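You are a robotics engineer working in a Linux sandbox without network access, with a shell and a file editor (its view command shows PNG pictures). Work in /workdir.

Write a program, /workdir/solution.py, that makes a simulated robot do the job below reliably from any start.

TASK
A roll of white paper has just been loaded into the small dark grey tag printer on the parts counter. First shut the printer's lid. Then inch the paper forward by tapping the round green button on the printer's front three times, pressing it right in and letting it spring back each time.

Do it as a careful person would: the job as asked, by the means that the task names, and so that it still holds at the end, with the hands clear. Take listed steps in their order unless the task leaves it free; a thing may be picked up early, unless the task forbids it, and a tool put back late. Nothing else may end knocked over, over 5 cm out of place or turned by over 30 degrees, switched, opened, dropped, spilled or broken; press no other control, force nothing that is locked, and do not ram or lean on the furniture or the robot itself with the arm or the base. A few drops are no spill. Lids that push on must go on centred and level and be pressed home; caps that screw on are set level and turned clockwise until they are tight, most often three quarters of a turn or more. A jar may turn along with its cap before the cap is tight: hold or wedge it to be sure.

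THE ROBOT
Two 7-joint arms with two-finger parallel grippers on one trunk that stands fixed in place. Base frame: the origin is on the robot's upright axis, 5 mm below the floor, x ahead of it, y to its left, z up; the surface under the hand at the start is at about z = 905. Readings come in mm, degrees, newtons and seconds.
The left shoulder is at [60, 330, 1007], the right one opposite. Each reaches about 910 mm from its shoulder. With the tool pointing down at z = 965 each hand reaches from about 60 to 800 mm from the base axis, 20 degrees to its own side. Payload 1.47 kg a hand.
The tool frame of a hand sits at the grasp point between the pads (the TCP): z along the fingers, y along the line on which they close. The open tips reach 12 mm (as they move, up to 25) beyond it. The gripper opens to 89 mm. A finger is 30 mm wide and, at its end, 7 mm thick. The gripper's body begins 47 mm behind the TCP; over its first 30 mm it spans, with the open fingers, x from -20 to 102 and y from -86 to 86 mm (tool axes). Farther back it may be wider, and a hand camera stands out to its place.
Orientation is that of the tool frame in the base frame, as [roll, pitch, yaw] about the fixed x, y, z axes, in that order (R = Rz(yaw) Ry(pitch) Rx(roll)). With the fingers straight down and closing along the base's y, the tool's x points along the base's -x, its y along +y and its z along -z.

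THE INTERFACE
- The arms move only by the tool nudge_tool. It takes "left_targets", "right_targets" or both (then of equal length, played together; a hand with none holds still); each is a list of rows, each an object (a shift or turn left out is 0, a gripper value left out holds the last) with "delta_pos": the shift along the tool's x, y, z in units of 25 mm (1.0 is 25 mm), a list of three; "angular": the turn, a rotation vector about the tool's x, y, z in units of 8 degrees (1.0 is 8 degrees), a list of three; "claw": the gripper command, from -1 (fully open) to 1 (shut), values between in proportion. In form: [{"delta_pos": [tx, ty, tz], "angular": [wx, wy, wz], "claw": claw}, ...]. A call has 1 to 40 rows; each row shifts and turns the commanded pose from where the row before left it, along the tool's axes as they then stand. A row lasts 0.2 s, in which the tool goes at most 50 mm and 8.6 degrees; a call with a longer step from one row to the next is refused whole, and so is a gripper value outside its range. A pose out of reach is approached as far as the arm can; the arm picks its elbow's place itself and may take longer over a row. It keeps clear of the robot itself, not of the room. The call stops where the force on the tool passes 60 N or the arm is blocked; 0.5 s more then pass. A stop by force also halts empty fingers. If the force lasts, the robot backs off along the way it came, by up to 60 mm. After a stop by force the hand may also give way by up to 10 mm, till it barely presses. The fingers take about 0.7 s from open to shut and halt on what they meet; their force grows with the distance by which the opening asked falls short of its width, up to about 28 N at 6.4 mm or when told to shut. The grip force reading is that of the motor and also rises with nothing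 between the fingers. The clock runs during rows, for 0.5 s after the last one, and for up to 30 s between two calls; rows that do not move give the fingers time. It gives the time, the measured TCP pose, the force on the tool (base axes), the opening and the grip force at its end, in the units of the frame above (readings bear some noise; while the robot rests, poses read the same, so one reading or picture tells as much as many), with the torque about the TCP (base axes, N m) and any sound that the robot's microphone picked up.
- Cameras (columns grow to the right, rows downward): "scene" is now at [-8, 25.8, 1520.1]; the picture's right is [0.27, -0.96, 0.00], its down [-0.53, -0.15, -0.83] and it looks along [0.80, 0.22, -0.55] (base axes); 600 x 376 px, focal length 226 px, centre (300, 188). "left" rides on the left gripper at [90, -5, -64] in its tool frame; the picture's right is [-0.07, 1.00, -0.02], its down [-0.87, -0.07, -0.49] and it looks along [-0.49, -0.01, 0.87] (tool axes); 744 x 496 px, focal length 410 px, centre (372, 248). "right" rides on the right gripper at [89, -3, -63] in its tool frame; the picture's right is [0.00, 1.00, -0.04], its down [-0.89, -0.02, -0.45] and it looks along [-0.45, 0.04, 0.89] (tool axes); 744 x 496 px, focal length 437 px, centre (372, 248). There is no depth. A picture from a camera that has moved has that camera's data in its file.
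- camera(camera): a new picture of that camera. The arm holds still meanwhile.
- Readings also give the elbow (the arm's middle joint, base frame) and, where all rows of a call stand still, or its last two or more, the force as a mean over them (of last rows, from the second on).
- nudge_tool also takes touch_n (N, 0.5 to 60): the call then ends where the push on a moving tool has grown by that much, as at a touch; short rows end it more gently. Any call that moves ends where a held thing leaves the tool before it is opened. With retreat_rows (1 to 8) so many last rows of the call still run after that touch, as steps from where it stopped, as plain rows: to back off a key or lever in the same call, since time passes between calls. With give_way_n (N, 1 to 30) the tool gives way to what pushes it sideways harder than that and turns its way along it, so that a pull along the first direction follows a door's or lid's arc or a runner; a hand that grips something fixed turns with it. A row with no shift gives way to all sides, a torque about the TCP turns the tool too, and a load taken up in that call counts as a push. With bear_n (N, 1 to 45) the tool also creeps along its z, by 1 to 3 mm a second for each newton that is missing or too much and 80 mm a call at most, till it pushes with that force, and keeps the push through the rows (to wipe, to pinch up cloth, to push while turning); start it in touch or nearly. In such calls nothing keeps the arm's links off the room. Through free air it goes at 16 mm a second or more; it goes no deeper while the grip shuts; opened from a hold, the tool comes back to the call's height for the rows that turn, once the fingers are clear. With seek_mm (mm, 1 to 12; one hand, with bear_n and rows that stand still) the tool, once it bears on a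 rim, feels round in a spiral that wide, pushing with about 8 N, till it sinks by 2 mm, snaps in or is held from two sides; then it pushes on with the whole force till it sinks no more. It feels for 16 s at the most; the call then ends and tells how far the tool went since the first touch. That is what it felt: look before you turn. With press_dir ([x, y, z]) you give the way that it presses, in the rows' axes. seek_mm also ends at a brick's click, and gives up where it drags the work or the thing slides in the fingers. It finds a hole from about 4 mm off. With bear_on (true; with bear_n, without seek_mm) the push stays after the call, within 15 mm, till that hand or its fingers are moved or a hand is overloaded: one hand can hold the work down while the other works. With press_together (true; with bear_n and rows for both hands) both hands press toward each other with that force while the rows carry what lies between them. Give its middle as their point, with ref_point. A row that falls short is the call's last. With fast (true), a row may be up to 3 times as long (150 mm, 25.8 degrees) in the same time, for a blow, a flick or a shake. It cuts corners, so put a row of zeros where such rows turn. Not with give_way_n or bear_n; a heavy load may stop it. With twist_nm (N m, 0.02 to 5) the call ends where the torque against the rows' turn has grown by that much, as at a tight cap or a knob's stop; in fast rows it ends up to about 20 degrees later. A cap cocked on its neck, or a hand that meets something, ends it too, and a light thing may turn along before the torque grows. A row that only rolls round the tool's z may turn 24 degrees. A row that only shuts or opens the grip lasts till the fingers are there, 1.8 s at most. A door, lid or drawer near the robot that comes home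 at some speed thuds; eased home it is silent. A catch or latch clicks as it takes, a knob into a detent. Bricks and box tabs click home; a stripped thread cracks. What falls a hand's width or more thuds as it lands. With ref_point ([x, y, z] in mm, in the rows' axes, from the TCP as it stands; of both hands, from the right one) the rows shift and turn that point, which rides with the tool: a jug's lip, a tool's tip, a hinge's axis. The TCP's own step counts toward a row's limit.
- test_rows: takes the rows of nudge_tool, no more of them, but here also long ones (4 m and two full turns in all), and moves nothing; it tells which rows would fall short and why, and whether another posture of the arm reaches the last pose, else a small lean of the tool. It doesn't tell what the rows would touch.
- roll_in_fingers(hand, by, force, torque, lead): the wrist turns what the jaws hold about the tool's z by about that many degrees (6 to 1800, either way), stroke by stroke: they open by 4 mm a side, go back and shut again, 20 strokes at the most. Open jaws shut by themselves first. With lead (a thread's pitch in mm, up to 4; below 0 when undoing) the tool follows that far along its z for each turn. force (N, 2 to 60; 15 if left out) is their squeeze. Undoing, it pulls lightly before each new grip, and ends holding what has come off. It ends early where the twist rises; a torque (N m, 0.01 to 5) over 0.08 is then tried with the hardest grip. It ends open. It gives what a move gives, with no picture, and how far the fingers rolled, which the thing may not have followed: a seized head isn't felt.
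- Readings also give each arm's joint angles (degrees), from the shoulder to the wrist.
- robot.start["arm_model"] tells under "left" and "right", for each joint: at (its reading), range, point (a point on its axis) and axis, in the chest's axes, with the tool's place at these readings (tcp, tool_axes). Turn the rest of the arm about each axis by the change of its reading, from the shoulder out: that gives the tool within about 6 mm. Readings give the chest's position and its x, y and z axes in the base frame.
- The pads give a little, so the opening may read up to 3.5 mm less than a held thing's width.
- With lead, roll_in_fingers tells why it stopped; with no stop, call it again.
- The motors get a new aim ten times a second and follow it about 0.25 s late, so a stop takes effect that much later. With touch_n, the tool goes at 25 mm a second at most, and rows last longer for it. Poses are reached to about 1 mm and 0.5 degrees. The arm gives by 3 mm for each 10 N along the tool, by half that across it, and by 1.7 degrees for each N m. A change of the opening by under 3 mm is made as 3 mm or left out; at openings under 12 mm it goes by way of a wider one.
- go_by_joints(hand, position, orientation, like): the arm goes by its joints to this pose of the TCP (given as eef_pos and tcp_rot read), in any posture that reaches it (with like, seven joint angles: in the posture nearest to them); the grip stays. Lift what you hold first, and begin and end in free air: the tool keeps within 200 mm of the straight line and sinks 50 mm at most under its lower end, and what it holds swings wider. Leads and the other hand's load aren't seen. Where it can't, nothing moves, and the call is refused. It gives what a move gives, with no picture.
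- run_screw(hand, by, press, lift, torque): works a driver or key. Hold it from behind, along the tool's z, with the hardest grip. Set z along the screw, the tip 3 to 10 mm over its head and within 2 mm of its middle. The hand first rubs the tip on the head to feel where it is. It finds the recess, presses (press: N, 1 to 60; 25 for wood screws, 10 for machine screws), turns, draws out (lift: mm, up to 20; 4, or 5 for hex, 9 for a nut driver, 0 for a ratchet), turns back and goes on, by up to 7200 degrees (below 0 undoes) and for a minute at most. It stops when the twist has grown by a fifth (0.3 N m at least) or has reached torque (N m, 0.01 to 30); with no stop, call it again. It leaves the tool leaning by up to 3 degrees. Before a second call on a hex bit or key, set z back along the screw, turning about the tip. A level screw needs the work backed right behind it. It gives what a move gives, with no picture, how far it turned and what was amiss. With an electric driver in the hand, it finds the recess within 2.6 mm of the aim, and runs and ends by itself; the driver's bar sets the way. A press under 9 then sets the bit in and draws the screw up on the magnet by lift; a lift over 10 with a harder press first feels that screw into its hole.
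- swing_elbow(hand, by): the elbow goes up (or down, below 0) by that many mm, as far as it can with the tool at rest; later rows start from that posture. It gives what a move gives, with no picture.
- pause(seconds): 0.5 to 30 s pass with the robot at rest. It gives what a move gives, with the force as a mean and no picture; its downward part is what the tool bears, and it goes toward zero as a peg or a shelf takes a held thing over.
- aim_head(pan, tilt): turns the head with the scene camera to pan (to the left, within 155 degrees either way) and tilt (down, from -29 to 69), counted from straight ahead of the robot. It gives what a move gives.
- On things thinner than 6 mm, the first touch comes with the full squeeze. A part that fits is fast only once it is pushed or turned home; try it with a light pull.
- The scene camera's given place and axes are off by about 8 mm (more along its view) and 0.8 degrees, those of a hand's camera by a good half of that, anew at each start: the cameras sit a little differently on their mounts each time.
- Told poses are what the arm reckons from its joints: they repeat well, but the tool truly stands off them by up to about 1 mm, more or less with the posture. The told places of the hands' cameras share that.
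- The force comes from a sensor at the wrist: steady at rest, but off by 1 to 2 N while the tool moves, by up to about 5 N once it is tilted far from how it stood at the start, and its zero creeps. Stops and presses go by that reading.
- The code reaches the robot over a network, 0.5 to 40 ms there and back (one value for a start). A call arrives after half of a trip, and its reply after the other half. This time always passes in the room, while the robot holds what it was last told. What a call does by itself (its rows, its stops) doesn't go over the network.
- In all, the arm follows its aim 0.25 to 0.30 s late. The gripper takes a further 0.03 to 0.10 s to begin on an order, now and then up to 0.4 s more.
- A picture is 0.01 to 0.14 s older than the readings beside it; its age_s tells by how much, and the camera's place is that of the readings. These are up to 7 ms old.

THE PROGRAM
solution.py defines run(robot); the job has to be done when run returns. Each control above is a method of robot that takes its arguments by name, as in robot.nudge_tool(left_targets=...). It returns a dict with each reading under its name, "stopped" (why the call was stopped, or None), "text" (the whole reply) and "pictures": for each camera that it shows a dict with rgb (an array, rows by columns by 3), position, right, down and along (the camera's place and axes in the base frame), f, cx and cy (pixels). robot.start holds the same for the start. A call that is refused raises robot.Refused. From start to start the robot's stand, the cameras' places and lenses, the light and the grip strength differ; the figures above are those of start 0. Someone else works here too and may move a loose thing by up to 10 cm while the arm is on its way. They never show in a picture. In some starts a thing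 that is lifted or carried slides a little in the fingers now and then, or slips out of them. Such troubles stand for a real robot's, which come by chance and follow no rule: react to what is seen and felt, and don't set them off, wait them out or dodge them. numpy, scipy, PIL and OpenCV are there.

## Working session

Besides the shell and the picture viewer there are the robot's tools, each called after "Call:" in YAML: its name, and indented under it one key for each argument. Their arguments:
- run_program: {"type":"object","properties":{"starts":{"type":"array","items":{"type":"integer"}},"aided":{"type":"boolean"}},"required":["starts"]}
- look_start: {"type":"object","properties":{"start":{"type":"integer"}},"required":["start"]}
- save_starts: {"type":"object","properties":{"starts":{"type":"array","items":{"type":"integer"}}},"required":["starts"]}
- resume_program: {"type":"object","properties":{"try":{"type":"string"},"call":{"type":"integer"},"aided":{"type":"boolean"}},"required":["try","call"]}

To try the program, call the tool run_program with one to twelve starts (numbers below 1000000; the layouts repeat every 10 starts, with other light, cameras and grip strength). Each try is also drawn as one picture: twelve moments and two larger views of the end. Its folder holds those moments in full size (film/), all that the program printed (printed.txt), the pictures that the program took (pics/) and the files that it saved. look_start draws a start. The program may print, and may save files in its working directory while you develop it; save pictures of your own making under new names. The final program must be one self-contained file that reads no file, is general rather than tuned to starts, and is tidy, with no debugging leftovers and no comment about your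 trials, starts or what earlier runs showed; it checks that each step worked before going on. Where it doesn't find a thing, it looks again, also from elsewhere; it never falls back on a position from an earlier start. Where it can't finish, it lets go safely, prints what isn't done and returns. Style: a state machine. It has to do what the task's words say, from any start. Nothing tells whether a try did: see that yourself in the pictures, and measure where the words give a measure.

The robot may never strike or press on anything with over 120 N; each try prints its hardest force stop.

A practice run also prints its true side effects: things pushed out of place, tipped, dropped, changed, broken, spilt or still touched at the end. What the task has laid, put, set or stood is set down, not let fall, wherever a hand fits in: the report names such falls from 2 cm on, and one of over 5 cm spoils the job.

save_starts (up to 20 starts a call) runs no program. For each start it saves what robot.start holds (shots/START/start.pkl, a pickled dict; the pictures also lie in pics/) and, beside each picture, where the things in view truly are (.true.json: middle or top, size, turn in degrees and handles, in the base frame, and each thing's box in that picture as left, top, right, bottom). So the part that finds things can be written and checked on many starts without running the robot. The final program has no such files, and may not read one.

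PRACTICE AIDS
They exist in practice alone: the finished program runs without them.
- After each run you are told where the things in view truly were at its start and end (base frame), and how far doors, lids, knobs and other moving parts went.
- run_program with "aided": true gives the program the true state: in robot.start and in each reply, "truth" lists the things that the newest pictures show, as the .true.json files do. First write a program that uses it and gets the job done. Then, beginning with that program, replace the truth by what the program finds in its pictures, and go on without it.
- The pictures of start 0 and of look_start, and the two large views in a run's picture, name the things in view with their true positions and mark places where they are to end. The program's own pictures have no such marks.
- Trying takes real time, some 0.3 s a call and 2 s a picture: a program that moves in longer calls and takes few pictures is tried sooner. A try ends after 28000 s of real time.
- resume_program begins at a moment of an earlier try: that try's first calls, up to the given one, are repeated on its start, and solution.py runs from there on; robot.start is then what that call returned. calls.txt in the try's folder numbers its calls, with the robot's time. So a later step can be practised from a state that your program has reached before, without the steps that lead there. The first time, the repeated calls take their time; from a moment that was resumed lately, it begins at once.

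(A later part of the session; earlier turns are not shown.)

```bash
cd /workdir && ls -la && cat src/a_geometry.py && cat src/b_vision.py
```

```text
total 84
drwxr-xr-x  8 agent agent  4096 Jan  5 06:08 .
drwxr-xr-x 22 root  root   4096 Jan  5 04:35 ..
-rw-r--r--  1 agent agent  2749 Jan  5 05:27 base.py
-rw-r--r--  1 agent agent  1077 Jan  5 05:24 common.py
drwxr-xr-x  2 agent agent  4096 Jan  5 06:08 mine
-rw-r--r--  1 agent agent  1349 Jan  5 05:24 ov.py
drwxr-xr-x  2 agent agent  4096 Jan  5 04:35 pics
drwxr-xr-x 16 agent agent  4096 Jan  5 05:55 runs
drwxr-xr-x 22 agent agent  4096 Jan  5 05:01 shots
-rw-r--r--  1 agent agent  5821 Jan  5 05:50 solution.py
drwxr-xr-x  2 agent agent  4096 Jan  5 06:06 src
drwxr-xr-x  3 agent agent  4096 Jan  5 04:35 start0
-rw-r--r--  1 agent agent   579 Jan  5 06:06 t1.py
-rw-r--r--  1 agent agent  1142 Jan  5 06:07 t2.py
-rw-r--r--  1 agent agent  2154 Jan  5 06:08 t3.py
-rw-r--r--  1 agent agent 16840 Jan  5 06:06 vis.py
import itertools
from dataclasses import dataclass

import cv2
import numpy as np
from scipy.optimize import least_squares
from scipy.spatial.transform import Rotation

# ---------------------------------------------------------------------------
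# The printer's shape (mm, degrees). Its frame has the origin at the foot of the
# front's middle, x into the printer, y to the left and z up. The lid's frame
# runs from the hinge to the free edge, to the left, and out of the lid's top.
# ---------------------------------------------------------------------------
BODY = ((0, -80, 0), (220, 80, 110))
TRAY = ((-120, -50, 0), (0, 50, 8))
LID = ((0, -80, -6), (220, 80, 6))
TAB = ((220, -30, -3), (240, 30, 7))
HINGE = np.array([220.0, 0.0, 117.5])
BUTTON_FACE = np.array([-14.0, -50.0, 77.5])
BUTTON_MIDDLE = np.array([-9.0, -50.0, 77.5])
BUTTON_RADIUS = 11.5
BUTTON_TRAVEL = 4.0
LID_UPRIGHT = 92.0
COUNTER_ABOUT = 905.0

UP = np.array([0.0, 0.0, 1.0])


def unit(vector):
    vector = np.asarray(vector, float)
    return vector / np.linalg.norm(vector)


def heading(azimuth, elevation=0.0):
    a, e = np.radians([azimuth, elevation])
    return np.array([np.cos(a) * np.cos(e), np.sin(a) * np.cos(e), np.sin(e)])


def azimuth_of(vector):
    return float(np.degrees(np.arctan2(vector[1], vector[0])))


def tool_axes(fingers, camera_side):
    """Tool axes with z along `fingers` and x as near to `camera_side` as can be."""
    z = unit(fingers)
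    x = unit(camera_side - z * (z @ camera_side))
    return np.column_stack([x, np.cross(z, x), z])


def lid_axes(angle):
    c, s = np.cos(np.radians(angle)), np.sin(np.radians(angle))
    return np.array([[-c, 0, s], [0, 1, 0], [s, 0, c]])


def lid_point(angle, local):
    """Points of the lid's frame in the printer's frame."""
    return HINGE + np.asarray(local, float) @ lid_axes(angle).T


@dataclass(frozen=True)
class Printer:
    """Where the printer stands in the base frame, and how far its lid is open."""
    x: float
    y: float
    z: float
    yaw: float
    lid: float

    @property
    def values(self):
        return np.array([self.x, self.y, self.z, self.yaw, self.lid])

    @property
    def axes(self):
        c, s = np.cos(np.radians(self.yaw)), np.sin(np.radians(self.yaw))
        return np.array([[c, -s, 0], [s, c, 0], [0, 0, 1]])

    def with_lid(self, angle):
        return Printer(self.x, self.y, self.z, self.yaw, angle)

    def to_base(self, local):
        return self.values[:3] + np.asarray(local, float) @ self.axes.T

    def to_local(self, point):
        return (point - self.values[:3]) @ self.axes

    def place(self, local, on_lid):
        """Model points in the base frame; those marked `on_lid` are in the lid's frame."""
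        return self.to_base(np.where(on_lid[:, None], lid_point(self.lid, local), local))

    def shift_from(self, other):
        corners = list(itertools.product(*zip(*BODY)))
        return np.linalg.norm(self.to_base(corners) - other.to_base(corners), axis=1).max()


# ---------------------------------------------------------------------------
# Seeing the printer: its outline is fitted to the edges in the pictures.
# ---------------------------------------------------------------------------
EDGE_WEAK, EDGE_FULL = 1.5, 5.0
ROUGH_PRINTER = np.array([200, 200, 12, 40, 30.0])
KNOWN_HEIGHT = np.array([200, 200, 0.3, 40, 30.0])
ROUGH_MOUNT = np.array([0.5, 0.5, 0.5, 4, 4, 5.0])
KNOWN_MOUNT = np.array([0.08, 0.08, 0.08, 0.6, 0.6, 0.6])


class Block:
    """A box of the model, with points spread along its edges."""

    def __init__(self, span, on_lid, spacing=6.0):
        self.span, self.on_lid = np.array(span, float), on_lid
        self.corners = np.array(list(itertools.product(*self.span.T)))
        points, ways, faces = [], [], []
        for axis in range(3):
            a, b = (axis + 1) % 3, (axis + 2) % 3
            low, high = self.span[:, axis]
            for i, j in itertools.product((0, 1), repeat=2):
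                for place in np.linspace(low + 4, high - 4, int((high - low) / spacing)):
                    point = np.empty(3)
                    point[[axis, a, b]] = place, self.span[i, a], self.span[j, b]
                    points.append(point)
                    ways.append(np.eye(3)[axis])
                    faces.append([np.eye(3)[a] * (2 * i - 1), np.eye(3)[b] * (2 * j - 1)])
        self.points, self.ways, self.faces = map(np.array, (points, ways, faces))

    def contour(self, eye):
        """The points and directions of the edges that bound the box as seen from `eye`."""
        facing = np.einsum('nkj,nj->nk', self.faces, eye - self.points) > 0
        rim = facing[:, 0] != facing[:, 1]
        return self.points[rim], self.ways[rim]


BLOCKS = [Block(BODY, False), Block(TRAY, False), Block(LID, True), Block(TAB, True)]


@dataclass
class Outline:
    """Model points with their places and outward normals in a picture."""
    local: np.ndarray
    on_lid: np.ndarray
    pixels: np.ndarray
    normals: np.ndarray

    def only(self, keep):
        return Outline(self.local[keep], self.on_lid[keep], self.pixels[keep], self.normals[keep])


class View:
    """One picture. `mount` (rotation vector, shift) corrects the camera's told place."""

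    def __init__(self, camera, picture):
        self.camera = camera
        self.position = np.array(picture['position'], float)
        self.axes = np.array([picture[k] for k in ('right', 'down', 'along')], float)
        self.focal = picture['f']
        self.centre = np.array([picture['cx'], picture['cy']]) - 0.5
        rgb = cv2.GaussianBlur(np.asarray(picture['rgb'], np.float32) / 255, (0, 0), 0.9)
        self.size = np.array(rgb.shape[1::-1])
        lab = cv2.cvtColor(rgb, cv2.COLOR_RGB2Lab)
        # Nearly everything round the printer is lighter or more colourful than it is.
        vivid = lab[..., 0] + 1.5 * np.hypot(lab[..., 1], lab[..., 2])
        self.slope = np.dstack([cv2.Sobel(vivid, cv2.CV_32F, *d) / 8 for d in ((1, 0), (0, 1))])
        self.spots = self._green_spots(rgb)
        self.edges = self.button = None
        self.share = 0.0

    @staticmethod
    def _green_spots(rgb):
        """The middles and radii of the roundish, solid green patches."""
        red, green, blue = np.moveaxis(rgb, 2, 0)
        mask = (green - np.maximum(red, blue) > 0.05 + 0.15 * green).astype(np.uint8)
        spots = []
        for patch in cv2.findContours(mask, cv2.RETR_EXTERNAL, cv2.CHAIN_APPROX_NONE)[0]:
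            m = cv2.moments(cv2.convexHull(patch))
            reach = cv2.minEnclosingCircle(patch)[1]
            if m['m00'] > max(6, 0.35 * np.pi * reach ** 2):
                spots.append((np.array([m['m10'], m['m01']]) / m['m00'],
                              np.sqrt(m['m00'] / np.pi) + 0.5))
        return spots

    def corrected(self, mount):
        turn = cv2.Rodrigues(np.radians(mount[:3]))[0]
        return self.position + mount[3:] @ self.axes, turn @ self.axes

    def project(self, points, mount):
        position, axes = self.corrected(mount)
        seen = (points - position) @ axes.T
        return self.centre + self.focal * seen[..., :2] / np.maximum(seen[..., 2:], 10.0)

    def outline(self, printer, mount):
        """The part of the printer's silhouette that falls inside the picture."""
        eye = printer.to_local(self.position)
        parts, hulls = [], []
        for block in BLOCKS:
            points, ways = block.contour((eye - HINGE) @ lid_axes(printer.lid) if block.on_lid else eye)
            stack = np.vstack([points, points + ways, block.corners])
            on_lid = np.full(len(stack), block.on_lid)
            pixels, ahead, corners = np.split(
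                self.project(printer.place(stack, on_lid), mount), [len(points), 2 * len(points)])
            normals = (ahead - pixels)[:, ::-1] * [1, -1]
            normals /= np.linalg.norm(normals, axis=1, keepdims=True) + 1e-9
            normals *= np.sign(np.sum(normals * (pixels - corners.mean(0)), 1, keepdims=True))
            parts.append((points, on_lid[:len(points)], pixels, normals))
            hulls.append(cv2.convexHull(corners.astype(np.float32))[:, 0])
        outline = Outline(*map(np.concatenate, zip(*parts)))
        keep = np.all((outline.pixels > 3) & (outline.pixels < self.size - 4), axis=1)
        beside = outline.pixels + 2.5 * outline.normals
        for hull in hulls:
            inward = (np.roll(hull, -1, 0) - hull)[:, ::-1] * [-1, 1]
            keep &= np.any(np.einsum('nkj,kj->nk', beside[:, None] - hull, inward) < 0, axis=1)
        return outline.only(keep)

    def rise(self, pixels, normals):
        """How steeply the picture gets more vivid outward, at (points, trials, 2) places."""
        slope = cv2.remap(self.slope, pixels.astype(np.float32), None, cv2.INTER_LINEAR)
        rise = np.einsum('nkj,nj->nk', slope, normals)
        return np.where(rise > 0.88 * np.linalg.norm(slope, axis=2), rise, 0.0)

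    def across(self, outline, offsets):
        return self.rise(outline.pixels[:, None] + offsets[:, None] * outline.normals[:, None],
                         outline.normals)

    def score(self, printer, mount, slack):
        """The share of the outline that has an edge within `slack` pixels."""
        outline = self.outline(printer, mount)
        if len(outline.pixels) < 40:
            return 0.0
        rise = self.across(outline, np.arange(-slack, slack + 0.1, 1.0))
        return float(np.minimum(rise.max(1) / EDGE_FULL, 1).mean())

    def match(self, printer, mount, slack):
        """Pairs the outline with the picture's edges, and the button with a green spot."""
        outline = self.outline(printer, mount)
        self.edges, self.button, self.share = outline.only(slice(0)), None, 0.0
        if len(outline.pixels) < 40:
            return
        offsets = np.arange(-slack, slack + 0.1, 0.25)
        rise = self.across(outline, offsets)
        best = np.argmax(rise * (1 - 0.5 * (offsets / max(slack, 6)) ** 2), axis=1)
        peak = np.maximum(rise - 0.6 * rise[np.arange(len(best)), best, None], 0)
        peak *= np.abs(offsets - offsets[best, None]) <= 2
        offset = peak @ offsets / (peak.sum(1) + 1e-9)
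        found = (rise.max(1) > EDGE_WEAK) & (best > 0) & (best < len(offsets) - 1)
        outline.pixels = outline.pixels + offset[:, None] * outline.normals
        self.edges = outline.only(found)
        self.share = float(np.mean(found & (np.abs(offset) < 1.5)))
        middle = printer.to_base(BUTTON_MIDDLE)
        expected, radius = self.project(middle, mount), self.button_size(middle)
        for pixel, size in self.spots:
            if np.linalg.norm(pixel - expected) < slack + 0.3 * radius and 0.75 < size / radius < 1.35:
                self.button = pixel

    def misfit(self, printer, mount):
        edges = self.edges
        pixels = self.project(printer.place(edges.local, edges.on_lid), mount)
        errors = np.sum((pixels - edges.pixels) * edges.normals, axis=1)
        if self.button is None:
            return errors
        off = self.project(printer.to_base(BUTTON_MIDDLE), mount) - self.button
        return np.concatenate([errors, np.tile(off, 6)])

    def button_size(self, point):
        return BUTTON_RADIUS * self.focal / max((point - self.position) @ self.axes[2], 10.0)

    def guesses(self, height, lid, mount):
        """Printers that would have their button at one of the green spots, the best first."""
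        position, axes = self.corrected(mount)
        ranked = []
        for pixel, size in self.spots:
            ray = np.append((pixel - self.centre) / self.focal, 1) @ axes
            if ray[2] > -0.1:
                continue
            point = position + ray * (height + BUTTON_MIDDLE[2] - position[2]) / ray[2]
            if not 0.55 < size / self.button_size(point) < 1.6:
                continue
            trials = []
            for yaw in azimuth_of(ray) + np.arange(-92, 93, 4):
                arm = Printer(0, 0, 0, yaw, lid).to_base(BUTTON_MIDDLE)
                trial = Printer(*(point - arm), yaw, lid)
                trials.append((self.score(trial, mount, self.focal / 90), trial))
            ranked.append(max(trials, key=lambda t: t[0]))
        return [trial for _, trial in sorted(ranked, key=lambda t: -t[0])[:3]]

    def slid_mount(self, printer, mount):
        """The mount, tipped so that the body's outline lies best on the picture's edges."""
        outline = self.outline(printer, mount)
        outline = outline.only(~outline.on_lid)
        if len(outline.pixels) < 20:
            return mount
        steps = np.linspace(-0.07, 0.07, 31)
        tips = np.array(list(itertools.product(steps, steps)))
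        rise = np.max([self.rise((outline.pixels + d * outline.normals)[:, None] + tips * self.focal,
                                 outline.normals) for d in (-2, 0, 2)], axis=0)
        right, down = np.degrees(tips[np.argmax(np.minimum(rise, EDGE_FULL).sum(0))])
        return mount + [-down, right, 0, 0, 0, 0]


def adjust(views, printer, mounts, prior):
    """Fits the printer and the mounts to the edges that the views have matched."""
    cameras = sorted({view.camera for view in views})
    start = np.concatenate([printer.values] + [mounts[c] for c in cameras])
    mean = np.concatenate([printer.values] + [prior.mounts[c] for c in cameras])
    mean[2] = prior.height
    spread = np.concatenate([prior.printer_spread] + [prior.mount_spread(c) for c in cameras])

    def unpack(values):
        return Printer(*values[:5]), dict(zip(cameras, values[5:].reshape(-1, 6)))

    def errors(values):
        trial, trial_mounts = unpack(values)
        pixels = np.concatenate([v.misfit(trial, trial_mounts[v.camera]) for v in views])
        softened = np.sign(pixels) * np.sqrt(np.log1p(pixels ** 2))
        return np.concatenate([0.6 * softened, (values - mean) / spread])

    return unpack(least_squares(errors, start, x_scale='jac', max_nfev=25, ftol=1e-5).x)


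class Sight:
    """Finds the printer in pictures, and learns the counter's height and the cameras' mounts."""

    def __init__(self):
        self.mounts = {camera: np.zeros(6) for camera in ('scene', 'left', 'right')}
        self.calibrated = set()
        self.height = COUNTER_ABOUT

    @property
    def printer_spread(self):
        return KNOWN_HEIGHT if self.calibrated else ROUGH_PRINTER

    def mount_spread(self, camera):
        spread = KNOWN_MOUNT if camera in self.calibrated else ROUGH_MOUNT
        return spread * (1.8 if camera == 'scene' else 1.0)

    def _settle(self, view, printer, mount):
        for slack in (10, 6, 4, 3):
            if slack in (10, 4):
                angles = [printer.lid, *np.arange(0, 106, 1.5)]
                printer = max(map(printer.with_lid, angles),
                              key=lambda p: view.score(p, mount, slack / 2 - 1))
            view.match(printer, mount, slack)
            printer, mounts = adjust([view], printer, {view.camera: mount}, self)
            mount = mounts[view.camera]
        view.match(printer, mount, 3)
        return view.share, printer, mount

    def locate(self, view, expected=None):
        """The printer as this one picture shows it, or None."""
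        mount = self.mounts[view.camera]
        fits = []
        for guess, guess_mount in self._guesses(view, expected, mount):
            fits.append(self._settle(view, guess, guess_mount))
            if view.share > 0.7 and view.button is not None:
                break
        if not fits:
            return None
        _, printer, mount = max(fits, key=lambda fit: fit[0])
        view.match(printer, mount, 3)
        return printer if view.share > (0.6 if view.button is None else 0.48) else None

    def _guesses(self, view, expected, mount):
        if expected is not None:
            yield expected, mount
            yield expected, view.slid_mount(expected, mount)
        for guess in view.guesses(self.height, expected.lid if expected else LID_UPRIGHT, mount):
            yield guess, mount

    def calibrate(self, views, printer):
        """Fits one printer to located views from several sides; None if they disagree."""
        self.calibrated = set()
        self.mounts = {camera: np.zeros(6) for camera in self.mounts}
        shares = [view.share for view in views]
        mounts = self.mounts
        for _ in range(3):
            printer, mounts = adjust(views, printer, mounts, self)
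        for view in views:
            view.match(printer, mounts[view.camera], 3)
        if any(view.share < 0.75 * share for view, share in zip(views, shares)):
            return None
        printer, mounts = adjust(views, printer, mounts, self)
        self.mounts.update(mounts)
        self.calibrated, self.height = set(mounts), printer.z
        return printer
```

```bash
cd /workdir && cat solution.py && cat common.py && cat t1.py && cat t2.py && ls runs
```

```text
import numpy as np, pickle
from scipy.spatial.transform import Rotation as Rot

def unit(v):
    v=np.asarray(v,float); return v/np.linalg.norm(v)
def axes(z,xhint):
    z=unit(z); x=unit(np.asarray(xhint,float)-z*(z@xhint)); return np.column_stack([x,np.cross(z,x),z])
def dirn(az,el):
    az,el=np.radians([az,el]); return np.array([np.cos(az)*np.cos(el),np.sin(az)*np.cos(el),np.sin(el)])
class Bot:
    def __init__(s,robot):
        s.r=robot; s.last=dict(robot.start); s.n=0
    def pose(s,h):
        return np.array(s.last[h+'_eef_pos'],float),Rot.from_euler('xyz',s.last[h+'_tcp_rot'],degrees=True).as_matrix()
    def rows(s,h,poses,step=40,turn=8,claw=None):
        p,R=s.pose(h); out=[]
        for q,Q in poses:
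            w=Rot.from_matrix(R.T@Q).as_rotvec(degrees=True)
            n=max(1,int(np.ceil(max(np.linalg.norm(q-p)/step,np.linalg.norm(w)/turn))))
            d=(q-p)/n; dR=Rot.from_rotvec(w/n,degrees=True).as_matrix()
            for i in range(n):
                r={'delta_pos':(R.T@d/25).tolist(),'angular':(w/n/8).tolist()}
                if claw is not None: r['claw']=claw
                out.append(r); R=R@dR
            p=q
        return out
    def move(s,h,poses,step=40,turn=8,claw=None,quiet=False,**kw):
        rows=s.rows(h,poses,step,turn,claw)
        for i in range(0,len(rows),40):
            o=s.r.nudge_tool(**{h+'_targets':rows[i:i+40]},**kw); s.last.update(o)
            if o['stopped']: break
        if not quiet: print(h,'err',np.round(s.pose(h)[0]-poses[-1][0],1),'J',o[h+'_joint angles'],'F',o[h+'_ft_force'],'gap',o[h+'_finger_gap'],'stop',o['stopped'],o.get('sound'))
        return o
    def snap(s,c,tag=''):
        o=s.r.camera(camera=c); s.n+=1
        pickle.dump({'pic':o['pictures'][c],'truth':o.get('truth'),'pose':{h:s.pose(h) for h in('left','right')}},open(f'v{s.n:02d}_{c}{tag}.pkl','wb'))
        return o
def truth(o):
    t=o['truth']
    if isinstance(t,dict): t=t.get('things',t)
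    return {x['name']:x for x in t}
def true_frame(T):
    b=np.array(T['print button']['handles'][0]);p=np.array(T['printer lid']['pivot'])
    d=p-b; yaw=np.arctan2(d[1],d[0])-np.arctan2(50,234)
    R=Rot.from_euler('z',yaw).as_matrix()
    o=((b-R@[-14,-50,77.5])+(p-R@[220,0,117.5]))/2
    return o,R,yaw
def lidframe(ang):
    a=np.radians(ang)
    return np.array([220,0,117.5]),np.column_stack([[-np.cos(a),0,np.sin(a)],[0,1,0],[np.sin(a),0,np.cos(a)]])
def lidpt(ang,p):
    h,L=lidframe(ang); return h+L@np.asarray(p,float)
Z=lambda a:Rot.from_euler('z',a,degrees=True).as_matrix()
Y=lambda a:Rot.from_euler('y',a,degrees=True).as_matrix()
def extra(o):
    skip=('time_s','left_','right_','chest','head')
    return [l for l in o['text'].split('\n') if not l.startswith(skip)]
def run(robot):
    b=Bot(robot)
    T=truth(robot.start);o,P,yaw=true_frame(T);ang=T['printer lid']['now']
    W=lambda p,R:(o+P@np.asarray(p,float),P@R)
    def rep(r,tag):
        p,R=b.pose('left');t=truth(r)
        print(tag,'t',r['time_s'],'tcp',np.round((p-o)@P,1),'F',np.round(np.array(r['left_ft_force'])@P,1),'lid',t.get('printer lid',{}).get('now'),'btn',t.get('print button',{}).get('now'),[e for e in extra(r) if 'allow a turn' not in e])
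    def step(d,**kw):
        p,R=b.pose('left')
        r=robot.nudge_tool(left_targets=[{'delta_pos':(R.T@P@np.array(x,float)/25).tolist()} for x in d],**kw);b.last.update(r);return r
    c=o+P@[100,0,0]
    robot.aim_head(pan=5,tilt=30)
    phi=np.degrees(np.arctan2(c[1]+260,c[0]-330))
    b.move('right',[(np.array([330,-260,o[2]+400])+dirn(phi,0)*90,axes(dirn(phi,-58),dirn(phi+180,0)))]); b.snap('right')
    phi=np.degrees(yaw)*0.4
    b.move('left',[(c-310*dirn(phi,0)+[0,0,330],axes(dirn(phi,-52),dirn(phi+180,0)))]); b.snap('left')
    p,R=b.pose('left')
    mid=np.array([450,230,1280.])
    hz=np.degrees(yaw)-55
    b.move('left',[((p+mid)/2,axes([0,0,-1.],dirn(-100,0))),(mid,axes(dirn(hz,-70),dirn(hz,0)))])
    Q=axes(dirn(-55,-12),[0,0,1])
    b.move('left',[W((-30,240,340),Q)]); b.snap('left'); b.snap('scene')
    gap=70
    def hook(a,depth,clear,rr=185):
        z=dirn(-55,-15-20*np.clip((90-a)/45,0,1))
        t=lidframe(a)[1][:,2]; n=unit(t-z*(z@t)); Rr=np.column_stack([np.cross(-n,z),-n,z])
        E=lidpt(a,(rr,80,6))
        return W(E+z*(depth-19)+n*(clear-gap/2),Rr)
    r=b.move('left',[hook(ang,-70,10)],claw=1-2*gap/89); b.snap('left'); b.snap('right')
    r=b.move('left',[hook(ang,25,10)],step=5,touch_n=5); rep(r,'in')
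    r=b.move('left',[hook(a,28,0) for a in (85,80,70,60,50,40)],step=8); rep(r,'hooked')
    r=b.move('left',[hook(40,28,15),hook(40,-50,15)],step=15); rep(r,'out'); b.snap('right')
    Q=axes(dirn(-55,-55),[0,0,1])
    def push(a,up,rr=195,v=10):
        return W(lidpt(a,(rr,v,6+up))-Q@[-12,0,25],Q)
    p,R=b.pose('left')
    r=b.move('left',[(p+[0,0,60],P@Q),push(40,30)],claw=1); rep(r,'above')
    r=b.move('left',[push(a,0) for a in (40,30,20,10,4)],step=8); rep(r,'4')
    for i in range(22):
        r=step([(0,0,-1.2)]); rep(r,f'down{i}')
        if r['left_ft_force'][2]>48 or (truth(r).get('printer lid',{}).get('now',5)<0.3 and r['left_ft_force'][2]>12): break
    r=step([(0,0,8)]*8); rep(r,'lifted'); b.snap('right')
    Q=axes(dirn(-30,-50),[1,0,0])
    def btn(du,dz=0): return W(np.array([-14+du,-50,77.5+dz])-Q@[12,0,25],Q)
    r=b.move('left',[btn(-45,90)])
    r=b.move('left',[btn(-25,5),btn(-4,5)],step=15); rep(r,'ready'); b.snap('right'); b.snap('left')
    for i in range(12):
        r=step([(1,0,-0.8)]); rep(r,f'slope{i}')
    r=step([(-6,0,1.5)]*2); rep(r,'back')
    for i in range(13):
        r=step([(1,0,0)]); rep(r,f'level{i}')
    r=step([(-6,0,0)]*2); rep(r,'back')
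    r=step([(6,0,0)]*2+[(0,0,0)]+[(-6,0,0)]*2); rep(r,'tap')
    r=b.move('left',[btn(-30,0),btn(-45,90),W((-60,150,260),Q)]); rep(r,'end');b.snap('right')
import pickle,json,numpy as np,cv2
def load(s):
    d=pickle.load(open(f'/workdir/shots/{s}/start.pkl','rb'))
    T={}
    for c in ['scene','left','right']:
        for t in json.load(open(f'/workdir/shots/{s}/pics/000_{c}.true.json'))['things']: T[t['name']]=t
    return d,T
def proj(p,X):
    X=np.asarray(X,float)-p['position']
    z=X@p['along']
    return np.stack([p['cx']+p['f']*(X@p['right'])/z,p['cy']+p['f']*(X@p['down'])/z],-1)
def true_frame(T):
    b=np.array(T['print button']['handles'][0]);p=np.array(T['printer lid']['pivot'])
    d=p-b; yaw=np.arctan2(d[1],d[0])-np.arctan2(50,234)
    R=np.array([[np.cos(yaw),-np.sin(yaw),0],[np.sin(yaw),np.cos(yaw),0],[0,0,1]])
    # origin: foot of the front's middle (button face plane), x into the printer
    o=((b-R@[-14,-50,77.5])+(p-R@[220,0,117.5]))/2
    return o,R,yaw
def rect(p,o,ex,ey,xr,yr,res):
    xs=np.arange(xr[0],xr[1],res);ys=np.arange(yr[0],yr[1],res)
    X=o+xs[None,:,None]*ex+ys[:,None,None]*ey
    q=proj(p,X).astype(np.float32)
    return cv2.remap(p['rgb'],q[...,0],q[...,1],cv2.INTER_CUBIC)
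from common import *
import vis,time,sys
np.set_printoptions(precision=1,suppress=True,linewidth=200)
for s in map(int,sys.argv[1:]):
    d,T=load(s);o,R,yaw=true_frame(T);tr=np.array([*o,np.degrees(yaw),T['printer lid']['now']])
    out=[]
    t=time.time()
    for c in ['scene','left','right']:
        v=vis.View(c,d['pictures'][c]);p=vis.Sight().locate(v)
        out.append(f"{c[0]} {v.share:.2f}{'b' if v.button is not None else ' '} "+(str(np.round(p.values-tr).astype(int)) if p else 'None').ljust(22))
    print(str(s).rjust(3),' | '.join(out),f'{time.time()-t:.1f}s')
from common import *
import vis,time,sys,glob
np.set_printoptions(precision=1,suppress=True,linewidth=200)
def L(s,n):
    f=glob.glob(f'runs/005_start{s}/v{n:02d}*.pkl')[0];d=pickle.load(open(f,'rb'))
    return vis.View(f.split('_')[-1][:-4],d['pic']),{t['name']:t for t in d['truth']}
def tv(T):
    o,R,yaw=true_frame(T);return np.array([*o,np.degrees(yaw),T['printer lid']['now']])
data=[]
for s in [0,1,3,4,15,6,7,8,19]:
    d,T=load(s);tr=tv(T)
    S=vis.Sight();vs=[L(s,n)[0] for n in (1,2,3)]
    t=time.time()
    ps=[S.locate(v) for v in vs]; sh=[round(v.share,2) for v in vs]
    p=S.calibrate(vs,ps[1])
    print(s,sh,[round(v.share,2) for v in vs],p.values-tr,f'{time.time()-t:.1f}s',S.mounts['left'],S.mounts['right'])
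    out=[];more=[]
    for n in (5,6,7,8,9,11):
        v,T2=L(s,n);q=S.locate(v,p)
        out.append(f'{v.share:.2f}'+(str(q.values-tv({**T,**T2})) if q else 'None'))
        if n in (5,7,8): more.append((v,tv({**T,**T2})))
        p=q or p
    print('    ',' '.join(out))
    data.append([(v,tr) for v in vs]+more)
for D in data:
    for v,_ in D: v.slope=None
pickle.dump(data,open('mine/cal.pkl','wb'))
002_start5
003_start0
004_start2
004_start9
005_start0
005_start1
005_start12
005_start15
005_start19
005_start3
005_start4
005_start6
005_start7
005_start8
```

```bash
cd /workdir && python - <<'E'
import re
s=open('src/a_geometry.py').read()
s=s.replace("BODY = ((0, -80, 0), (220, 80, 110))","BODY = ((1, -79.4, 1.6), (219.2, 79.4, 108.5))")
s=s.replace("TRAY = ((-120, -50, 0), (0, 50, 8))","TRAY = ((-120.4, -49.7, 1.6), (1, 49.7, 10.5))")
s=s.replace("LID = ((0, -80, -6), (220, 80, 6))","LID = ((-0.8, -79.1, -4), (218.5, 79.1, 6.3))")
s=s.replace("TAB = ((220, -30, -3), (240, 30, 7))","TAB = ((218.5, -29.3, 0.3), (238.7, 29.3, 5.8))")
s=s.replace("BUTTON_MIDDLE = np.array([-9.0, -50.0, 77.5])","BUTTON_MIDDLE = np.array([-8.3, -49.6, 79.3])")
open('src/a_geometry.py','w').write(s)
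E
cat src/a_geometry.py src/b_vision.py > vis.py; nproc; (python t1.py 0 1 2 3 4 5 6 7 8 9 > /tmp/o1 &  python t1.py 10 11 12 13 14 15 16 17 18 19 > /tmp/o2 & python t2.py > /tmp/o3; wait); cat /tmp/o1 /tmp/o2 /tmp/o3; ls runs/005_start7 runs/005_start7/film
```

```text
2
  0 s 0.76b [ 3 -5 -3  0  1]       | l 0.72b [15 -2 -4  0 -8]       | r 0.81b [ 7 -2 -4  0 -5]       1.5s
  1 s 0.85b [29  9 10  0  0]       | l 0.84b [-1 -6  8  0  4]       | r 0.82b [  3   0  -4   0 -57]  1.1s
  2 s 0.77b [12 12  7  1  1]       | l 0.80b [14  5  6  1  3]       | r 0.66b [  1   5   0   1 -74]  1.8s
  3 s 0.84b [19  2 -5  0  1]       | l 0.77b [16  2 -7  0 -1]       | r 0.53b [ 4  1 -4 -1  3]       1.3s
  4 s 0.85b [19 -1 -2  0  0]       | l 0.79b [  9  -1  -5  -1 -67]  | r 0.54b [-3 13  1  0 -2]       1.8s
  5 s 0.82b [11 12  3  1  0]       | l 0.88b [  4   1   5   1 -70]  | r 0.22  None                   1.6s
  6 s 0.83b [ 1  2 10  0  0]       | l 0.82b [ 6  0 -2  0  2]       | r 0.67b [ 3  2  2  0 -3]       1.6s
  7 s 0.66b [ 1 -9  7  0  3]       | l 0.79b [ 8 -1  0  0 -4]       | r 0.81b [11  4 -4  0 -3]       0.9s
  8 s 0.95b [-9  9 -9  1  1]       | l 0.76b [13 -7 -8 -1  1]       | r 0.29b None                   0.7s
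  9 s 0.82b [-2 12  0  0  1]       | l 0.87b [-5  3  2  0  0]       | r 0.79b [10  2 -1  0 -1]       0.6s
 10 s 0.75b [ 7  3 -4  0 -1]       | l 0.78b [ 8 -6  1  0 -6]       | r 0.19b None                   1.0s
 11 s 0.82b [13 -6  3  0  0]       | l 0.77b [12 -4  1  0 -4]       | r 0.72b [10  6  2  0  0]       1.3s
 12 s 0.83b [  5 -14   3   0  -1]  | l 0.62b [-7 -2  6  1  2]       | r 0.62b [  7  -1  -3   0 -80]  0.7s
 13 s 0.77b [11  3 -8  0  1]       | l 0.76b [13 -4 -5  0 -5]       | r 0.54b [-3 -1 -1  0  3]       1.0s
 14 s 0.85b [3 6 4 0 1]            | l 0.89b [ -7  -3   2   0 -69]  | r 0.26  None                   1.3s
 15 s 0.70b [7 8 1 1 2]            | l 0.69b [ 19   1   0   1 -14]  | r 0.74b [ 9 -1  4  0 -2]       1.4s
 16 s 0.74b [17  1 -2  0  0]       | l 0.79b [7 2 1 0 1]            | r 0.62b [  5  10   3   0 -11]  1.2s
 17 s 0.82b [10 -4  4 -1  1]       | l 0.78b [12 -3  4  0 -9]       | r 0.75b [ 9 10  5  0 -5]       0.8s
 18 s 0.93b [-6  8 -1  0  0]       | l 0.73b [ 14   1  10   0 -10]  | r 0.49b [ 0  3 -3  1 -3]       0.5s
 19 s 0.84b [1 2 1 0 0]            | l 0.76b [12 -4  4  0 -8]       | r 0.73b [12 -7  0 -1 -5]       1.2s
0 [0.78, 0.66, 0.7] [0.77, 0.65, 0.71] [ 5.4 -5.5 -2.7 -0.3 -0.3] 1.6s [ 0.2  0.2 -0.1 -2.4 -1.7  0.4] [ 0.2 -0.1  0.3 -1.9  2.3 -9.8]
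     0.71[ 3.9 -5.6 -2.9 -0.1 -0.3] 0.78[ 5.5 -5.  -2.7 -0.4 -0.5] 0.80[ 3.4 -7.7 -2.3  0.  -0.2] 0.80[ 4.  -6.8 -2.4  0.   0.2] 0.73[ 3.9 -6.9 -2.4  0.2  0.3] 0.79[ 4.  -6.6 -2.4  0.1  0.3]
1 [0.79, 0.56, 0.69] [0.8, 0.68, 0.72] [-0.8 -0.8  0.7  0.1 -0. ] 1.6s [-0.1 -0.4  0.2  0.9 -2.8  4.5] [  0.4  -0.1   0.3  -1.9   1.8 -12.8]
     0.80[-1.1 -0.5  0.7  0.1 -0.1] 0.82[-0.7 -0.6  0.7  0.1 -0.1] 0.94[-1.8 -1.9  0.9  0.3  0.1] 0.99[-1.6 -1.9  0.8  0.3  0.2] 0.89[-1.6 -2.3  0.9  0.4  0.1] 0.99[-1.8 -1.9  0.8  0.2  0.2]
3 [0.8, 0.72, 0.65] [0.8, 0.73, 0.64] [ 1.7 -1.4  0.5 -0.2 -0.1] 1.0s [-0.2  0.  -0.  -2.4 -3.2 -4.9] [ 0.4 -0.3  0.3 -4.7  2.  -3.9]
     0.71[-0.  -1.1  0.4  0.4 -0.2] 0.83[ 2.1 -0.8  0.4 -0.4 -0.1] 0.95[ 1.3 -1.5  0.5 -0.2  0. ] 0.97[ 1.5 -1.6  0.5 -0.2  0. ] 0.86[ 1.  -2.1  0.6 -0.1  0.1] 0.98[ 1.2 -1.9  0.5 -0.   0.1]
4 [0.77, 0.65, 0.66] [0.77, 0.65, 0.66] [-4.3  3.8  1.5  0.3  0.3] 2.0s [ 0.2 -0.2 -0.4  0.6  1.4 -4.4] [ 0.8  0.1  0.2 -6.1 -0.6 -8.2]
     0.83[-4.5  4.5  1.6  0.3  0.2] 0.78[-4.   4.3  1.5  0.2  0.1] 0.83[-5.   3.1  1.6  0.4  0.2] 0.79[-5.3  2.6  1.7  0.5  0. ] 0.69[-5.6  2.1  1.7  0.8  0.2] 0.79[-5.4  2.6  1.7  0.5  0.2]
15 [0.84, 0.69, 0.75] [0.82, 0.68, 0.75] [ 1.1 -0.5 -1.4  0.2  0.2] 0.7s [ 0.1  0.  -0.1 -1.  -4.3 -6.6] [-0.2 -0.5  0.1 -1.4 -2.4  0.5]
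     0.86[ 1.5 -0.1 -1.2  0.1  0.1] 0.84[ 1.2 -0.4 -1.4  0.2  0.3] 0.94[ 0.4 -1.1 -1.3  0.3  0. ] 0.99[ 0.2 -1.4 -1.3  0.4  0.1] 0.89[ 0.1 -1.6 -1.2  0.4  0.2] 0.98[ 0.2 -1.6 -1.2  0.3  0.1]
6 [0.71, 0.77, 0.64] [0.7, 0.77, 0.62] [-0.7 -0.8  0.4  0.1  0.2] 0.7s [-0.1 -0.   0.  -1.7  2.7  0.8] [ 0.1  0.1  0.1 -0.3 -1.7 -2.7]
     0.76[-1.2 -0.3  0.6 -0.   0.3] 0.71[-0.4 -0.6  0.4  0.2 -1. ] 0.91[0.3 0.  0.3 0.2 0. ] 0.79[ 0.2 -0.1  0.3  0.3  0.4] 0.45None 0.80[ 0.6 -0.6  0.3  0.3  0.8]
7 [0.86, 0.68, 0.56] [0.83, 0.68, 0.6] [ 3.  -1.4 -1.1  0.  -0.4] 1.1s [-0.1 -0.1 -0.  -4.5  0.9  1.3] [  0.6   0.2   0.4  -1.3   2.5 -10.2]
     0.70[ 5.7  0.9 -1.   0.1 -0.8] 0.82[ 2.1  0.4 -1.2  0.2 -0.9] 0.92[ 0.5 -1.3 -1.   0.3 -0. ] 0.95[ 0.4 -1.6 -1.   0.3  0. ] 0.83[ 0.1 -1.9 -0.9  0.4  0.2] 0.98[ 0.4 -1.9 -1.   0.2  0.2]
8 [0.75, 0.7, 0.64] [0.74, 0.7, 0.64] [ 0.8 -0.9 -0.   0.2  0.1] 0.6s [ 0.  -0.2 -0.   2.1 -1.4 -2.5] [-0.3 -0.3  0.3 -4.6  0.9 -4.6]
     0.76[ 0.3 -0.3 -0.1  0.2 -0.1] 0.71[ 0.8 -0.6 -0.1  0.1  0.1] 0.92[ 0.8 -0.7 -0.   0.4  0.1] 0.97[ 0.8 -0.6 -0.1  0.3  0.1] 0.88[ 0.8 -1.  -0.1  0.4  0.1] 0.97[ 0.2 -1.2 -0.1  0.3  0.2]
19 [0.67, 0.66, 0.57] [0.67, 0.67, 0.59] [ 1.1 -0.4 -0.7 -0.3 -0.1] 0.6s [-0.2  0.3  0.3 -0.4 -3.4  1.3] [ 0.3 -0.6  0.4  1.7 -1.3 -2.4]
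     0.73[ 1.6  0.6 -0.5 -0.6  0. ] 0.64[ 1.2 -0.1 -0.7 -0.3 -0.1] 0.86[ 0.2 -0.6 -0.6 -0.1  0.3] 0.82[ 0.5 -0.6 -0.6 -0.1  0.1] 0.73[ 0.3 -0.9 -0.6 -0.1  0.2] 0.82[ 0.8 -1.2 -0.6 -0.   0.2]
runs/005_start7:
calls.txt
film
film.png
pics
printed.txt
solution.py
v01_right.pkl
v02_left.pkl
v03_left.pkl
v04_scene.pkl
v05_left.pkl
v06_right.pkl
v07_right.pkl
v08_right.pkl
v09_right.pkl
v10_left.pkl
v11_right.pkl

runs/005_start7/film:
00_0s.png
01_9s.png
02_18s.png
03_24s.png
04_34s.png
05_44s.png
06_49s.png
07_59s.png
08_64s.png
09_70s.png
10_81s.png
11_81s.png
```

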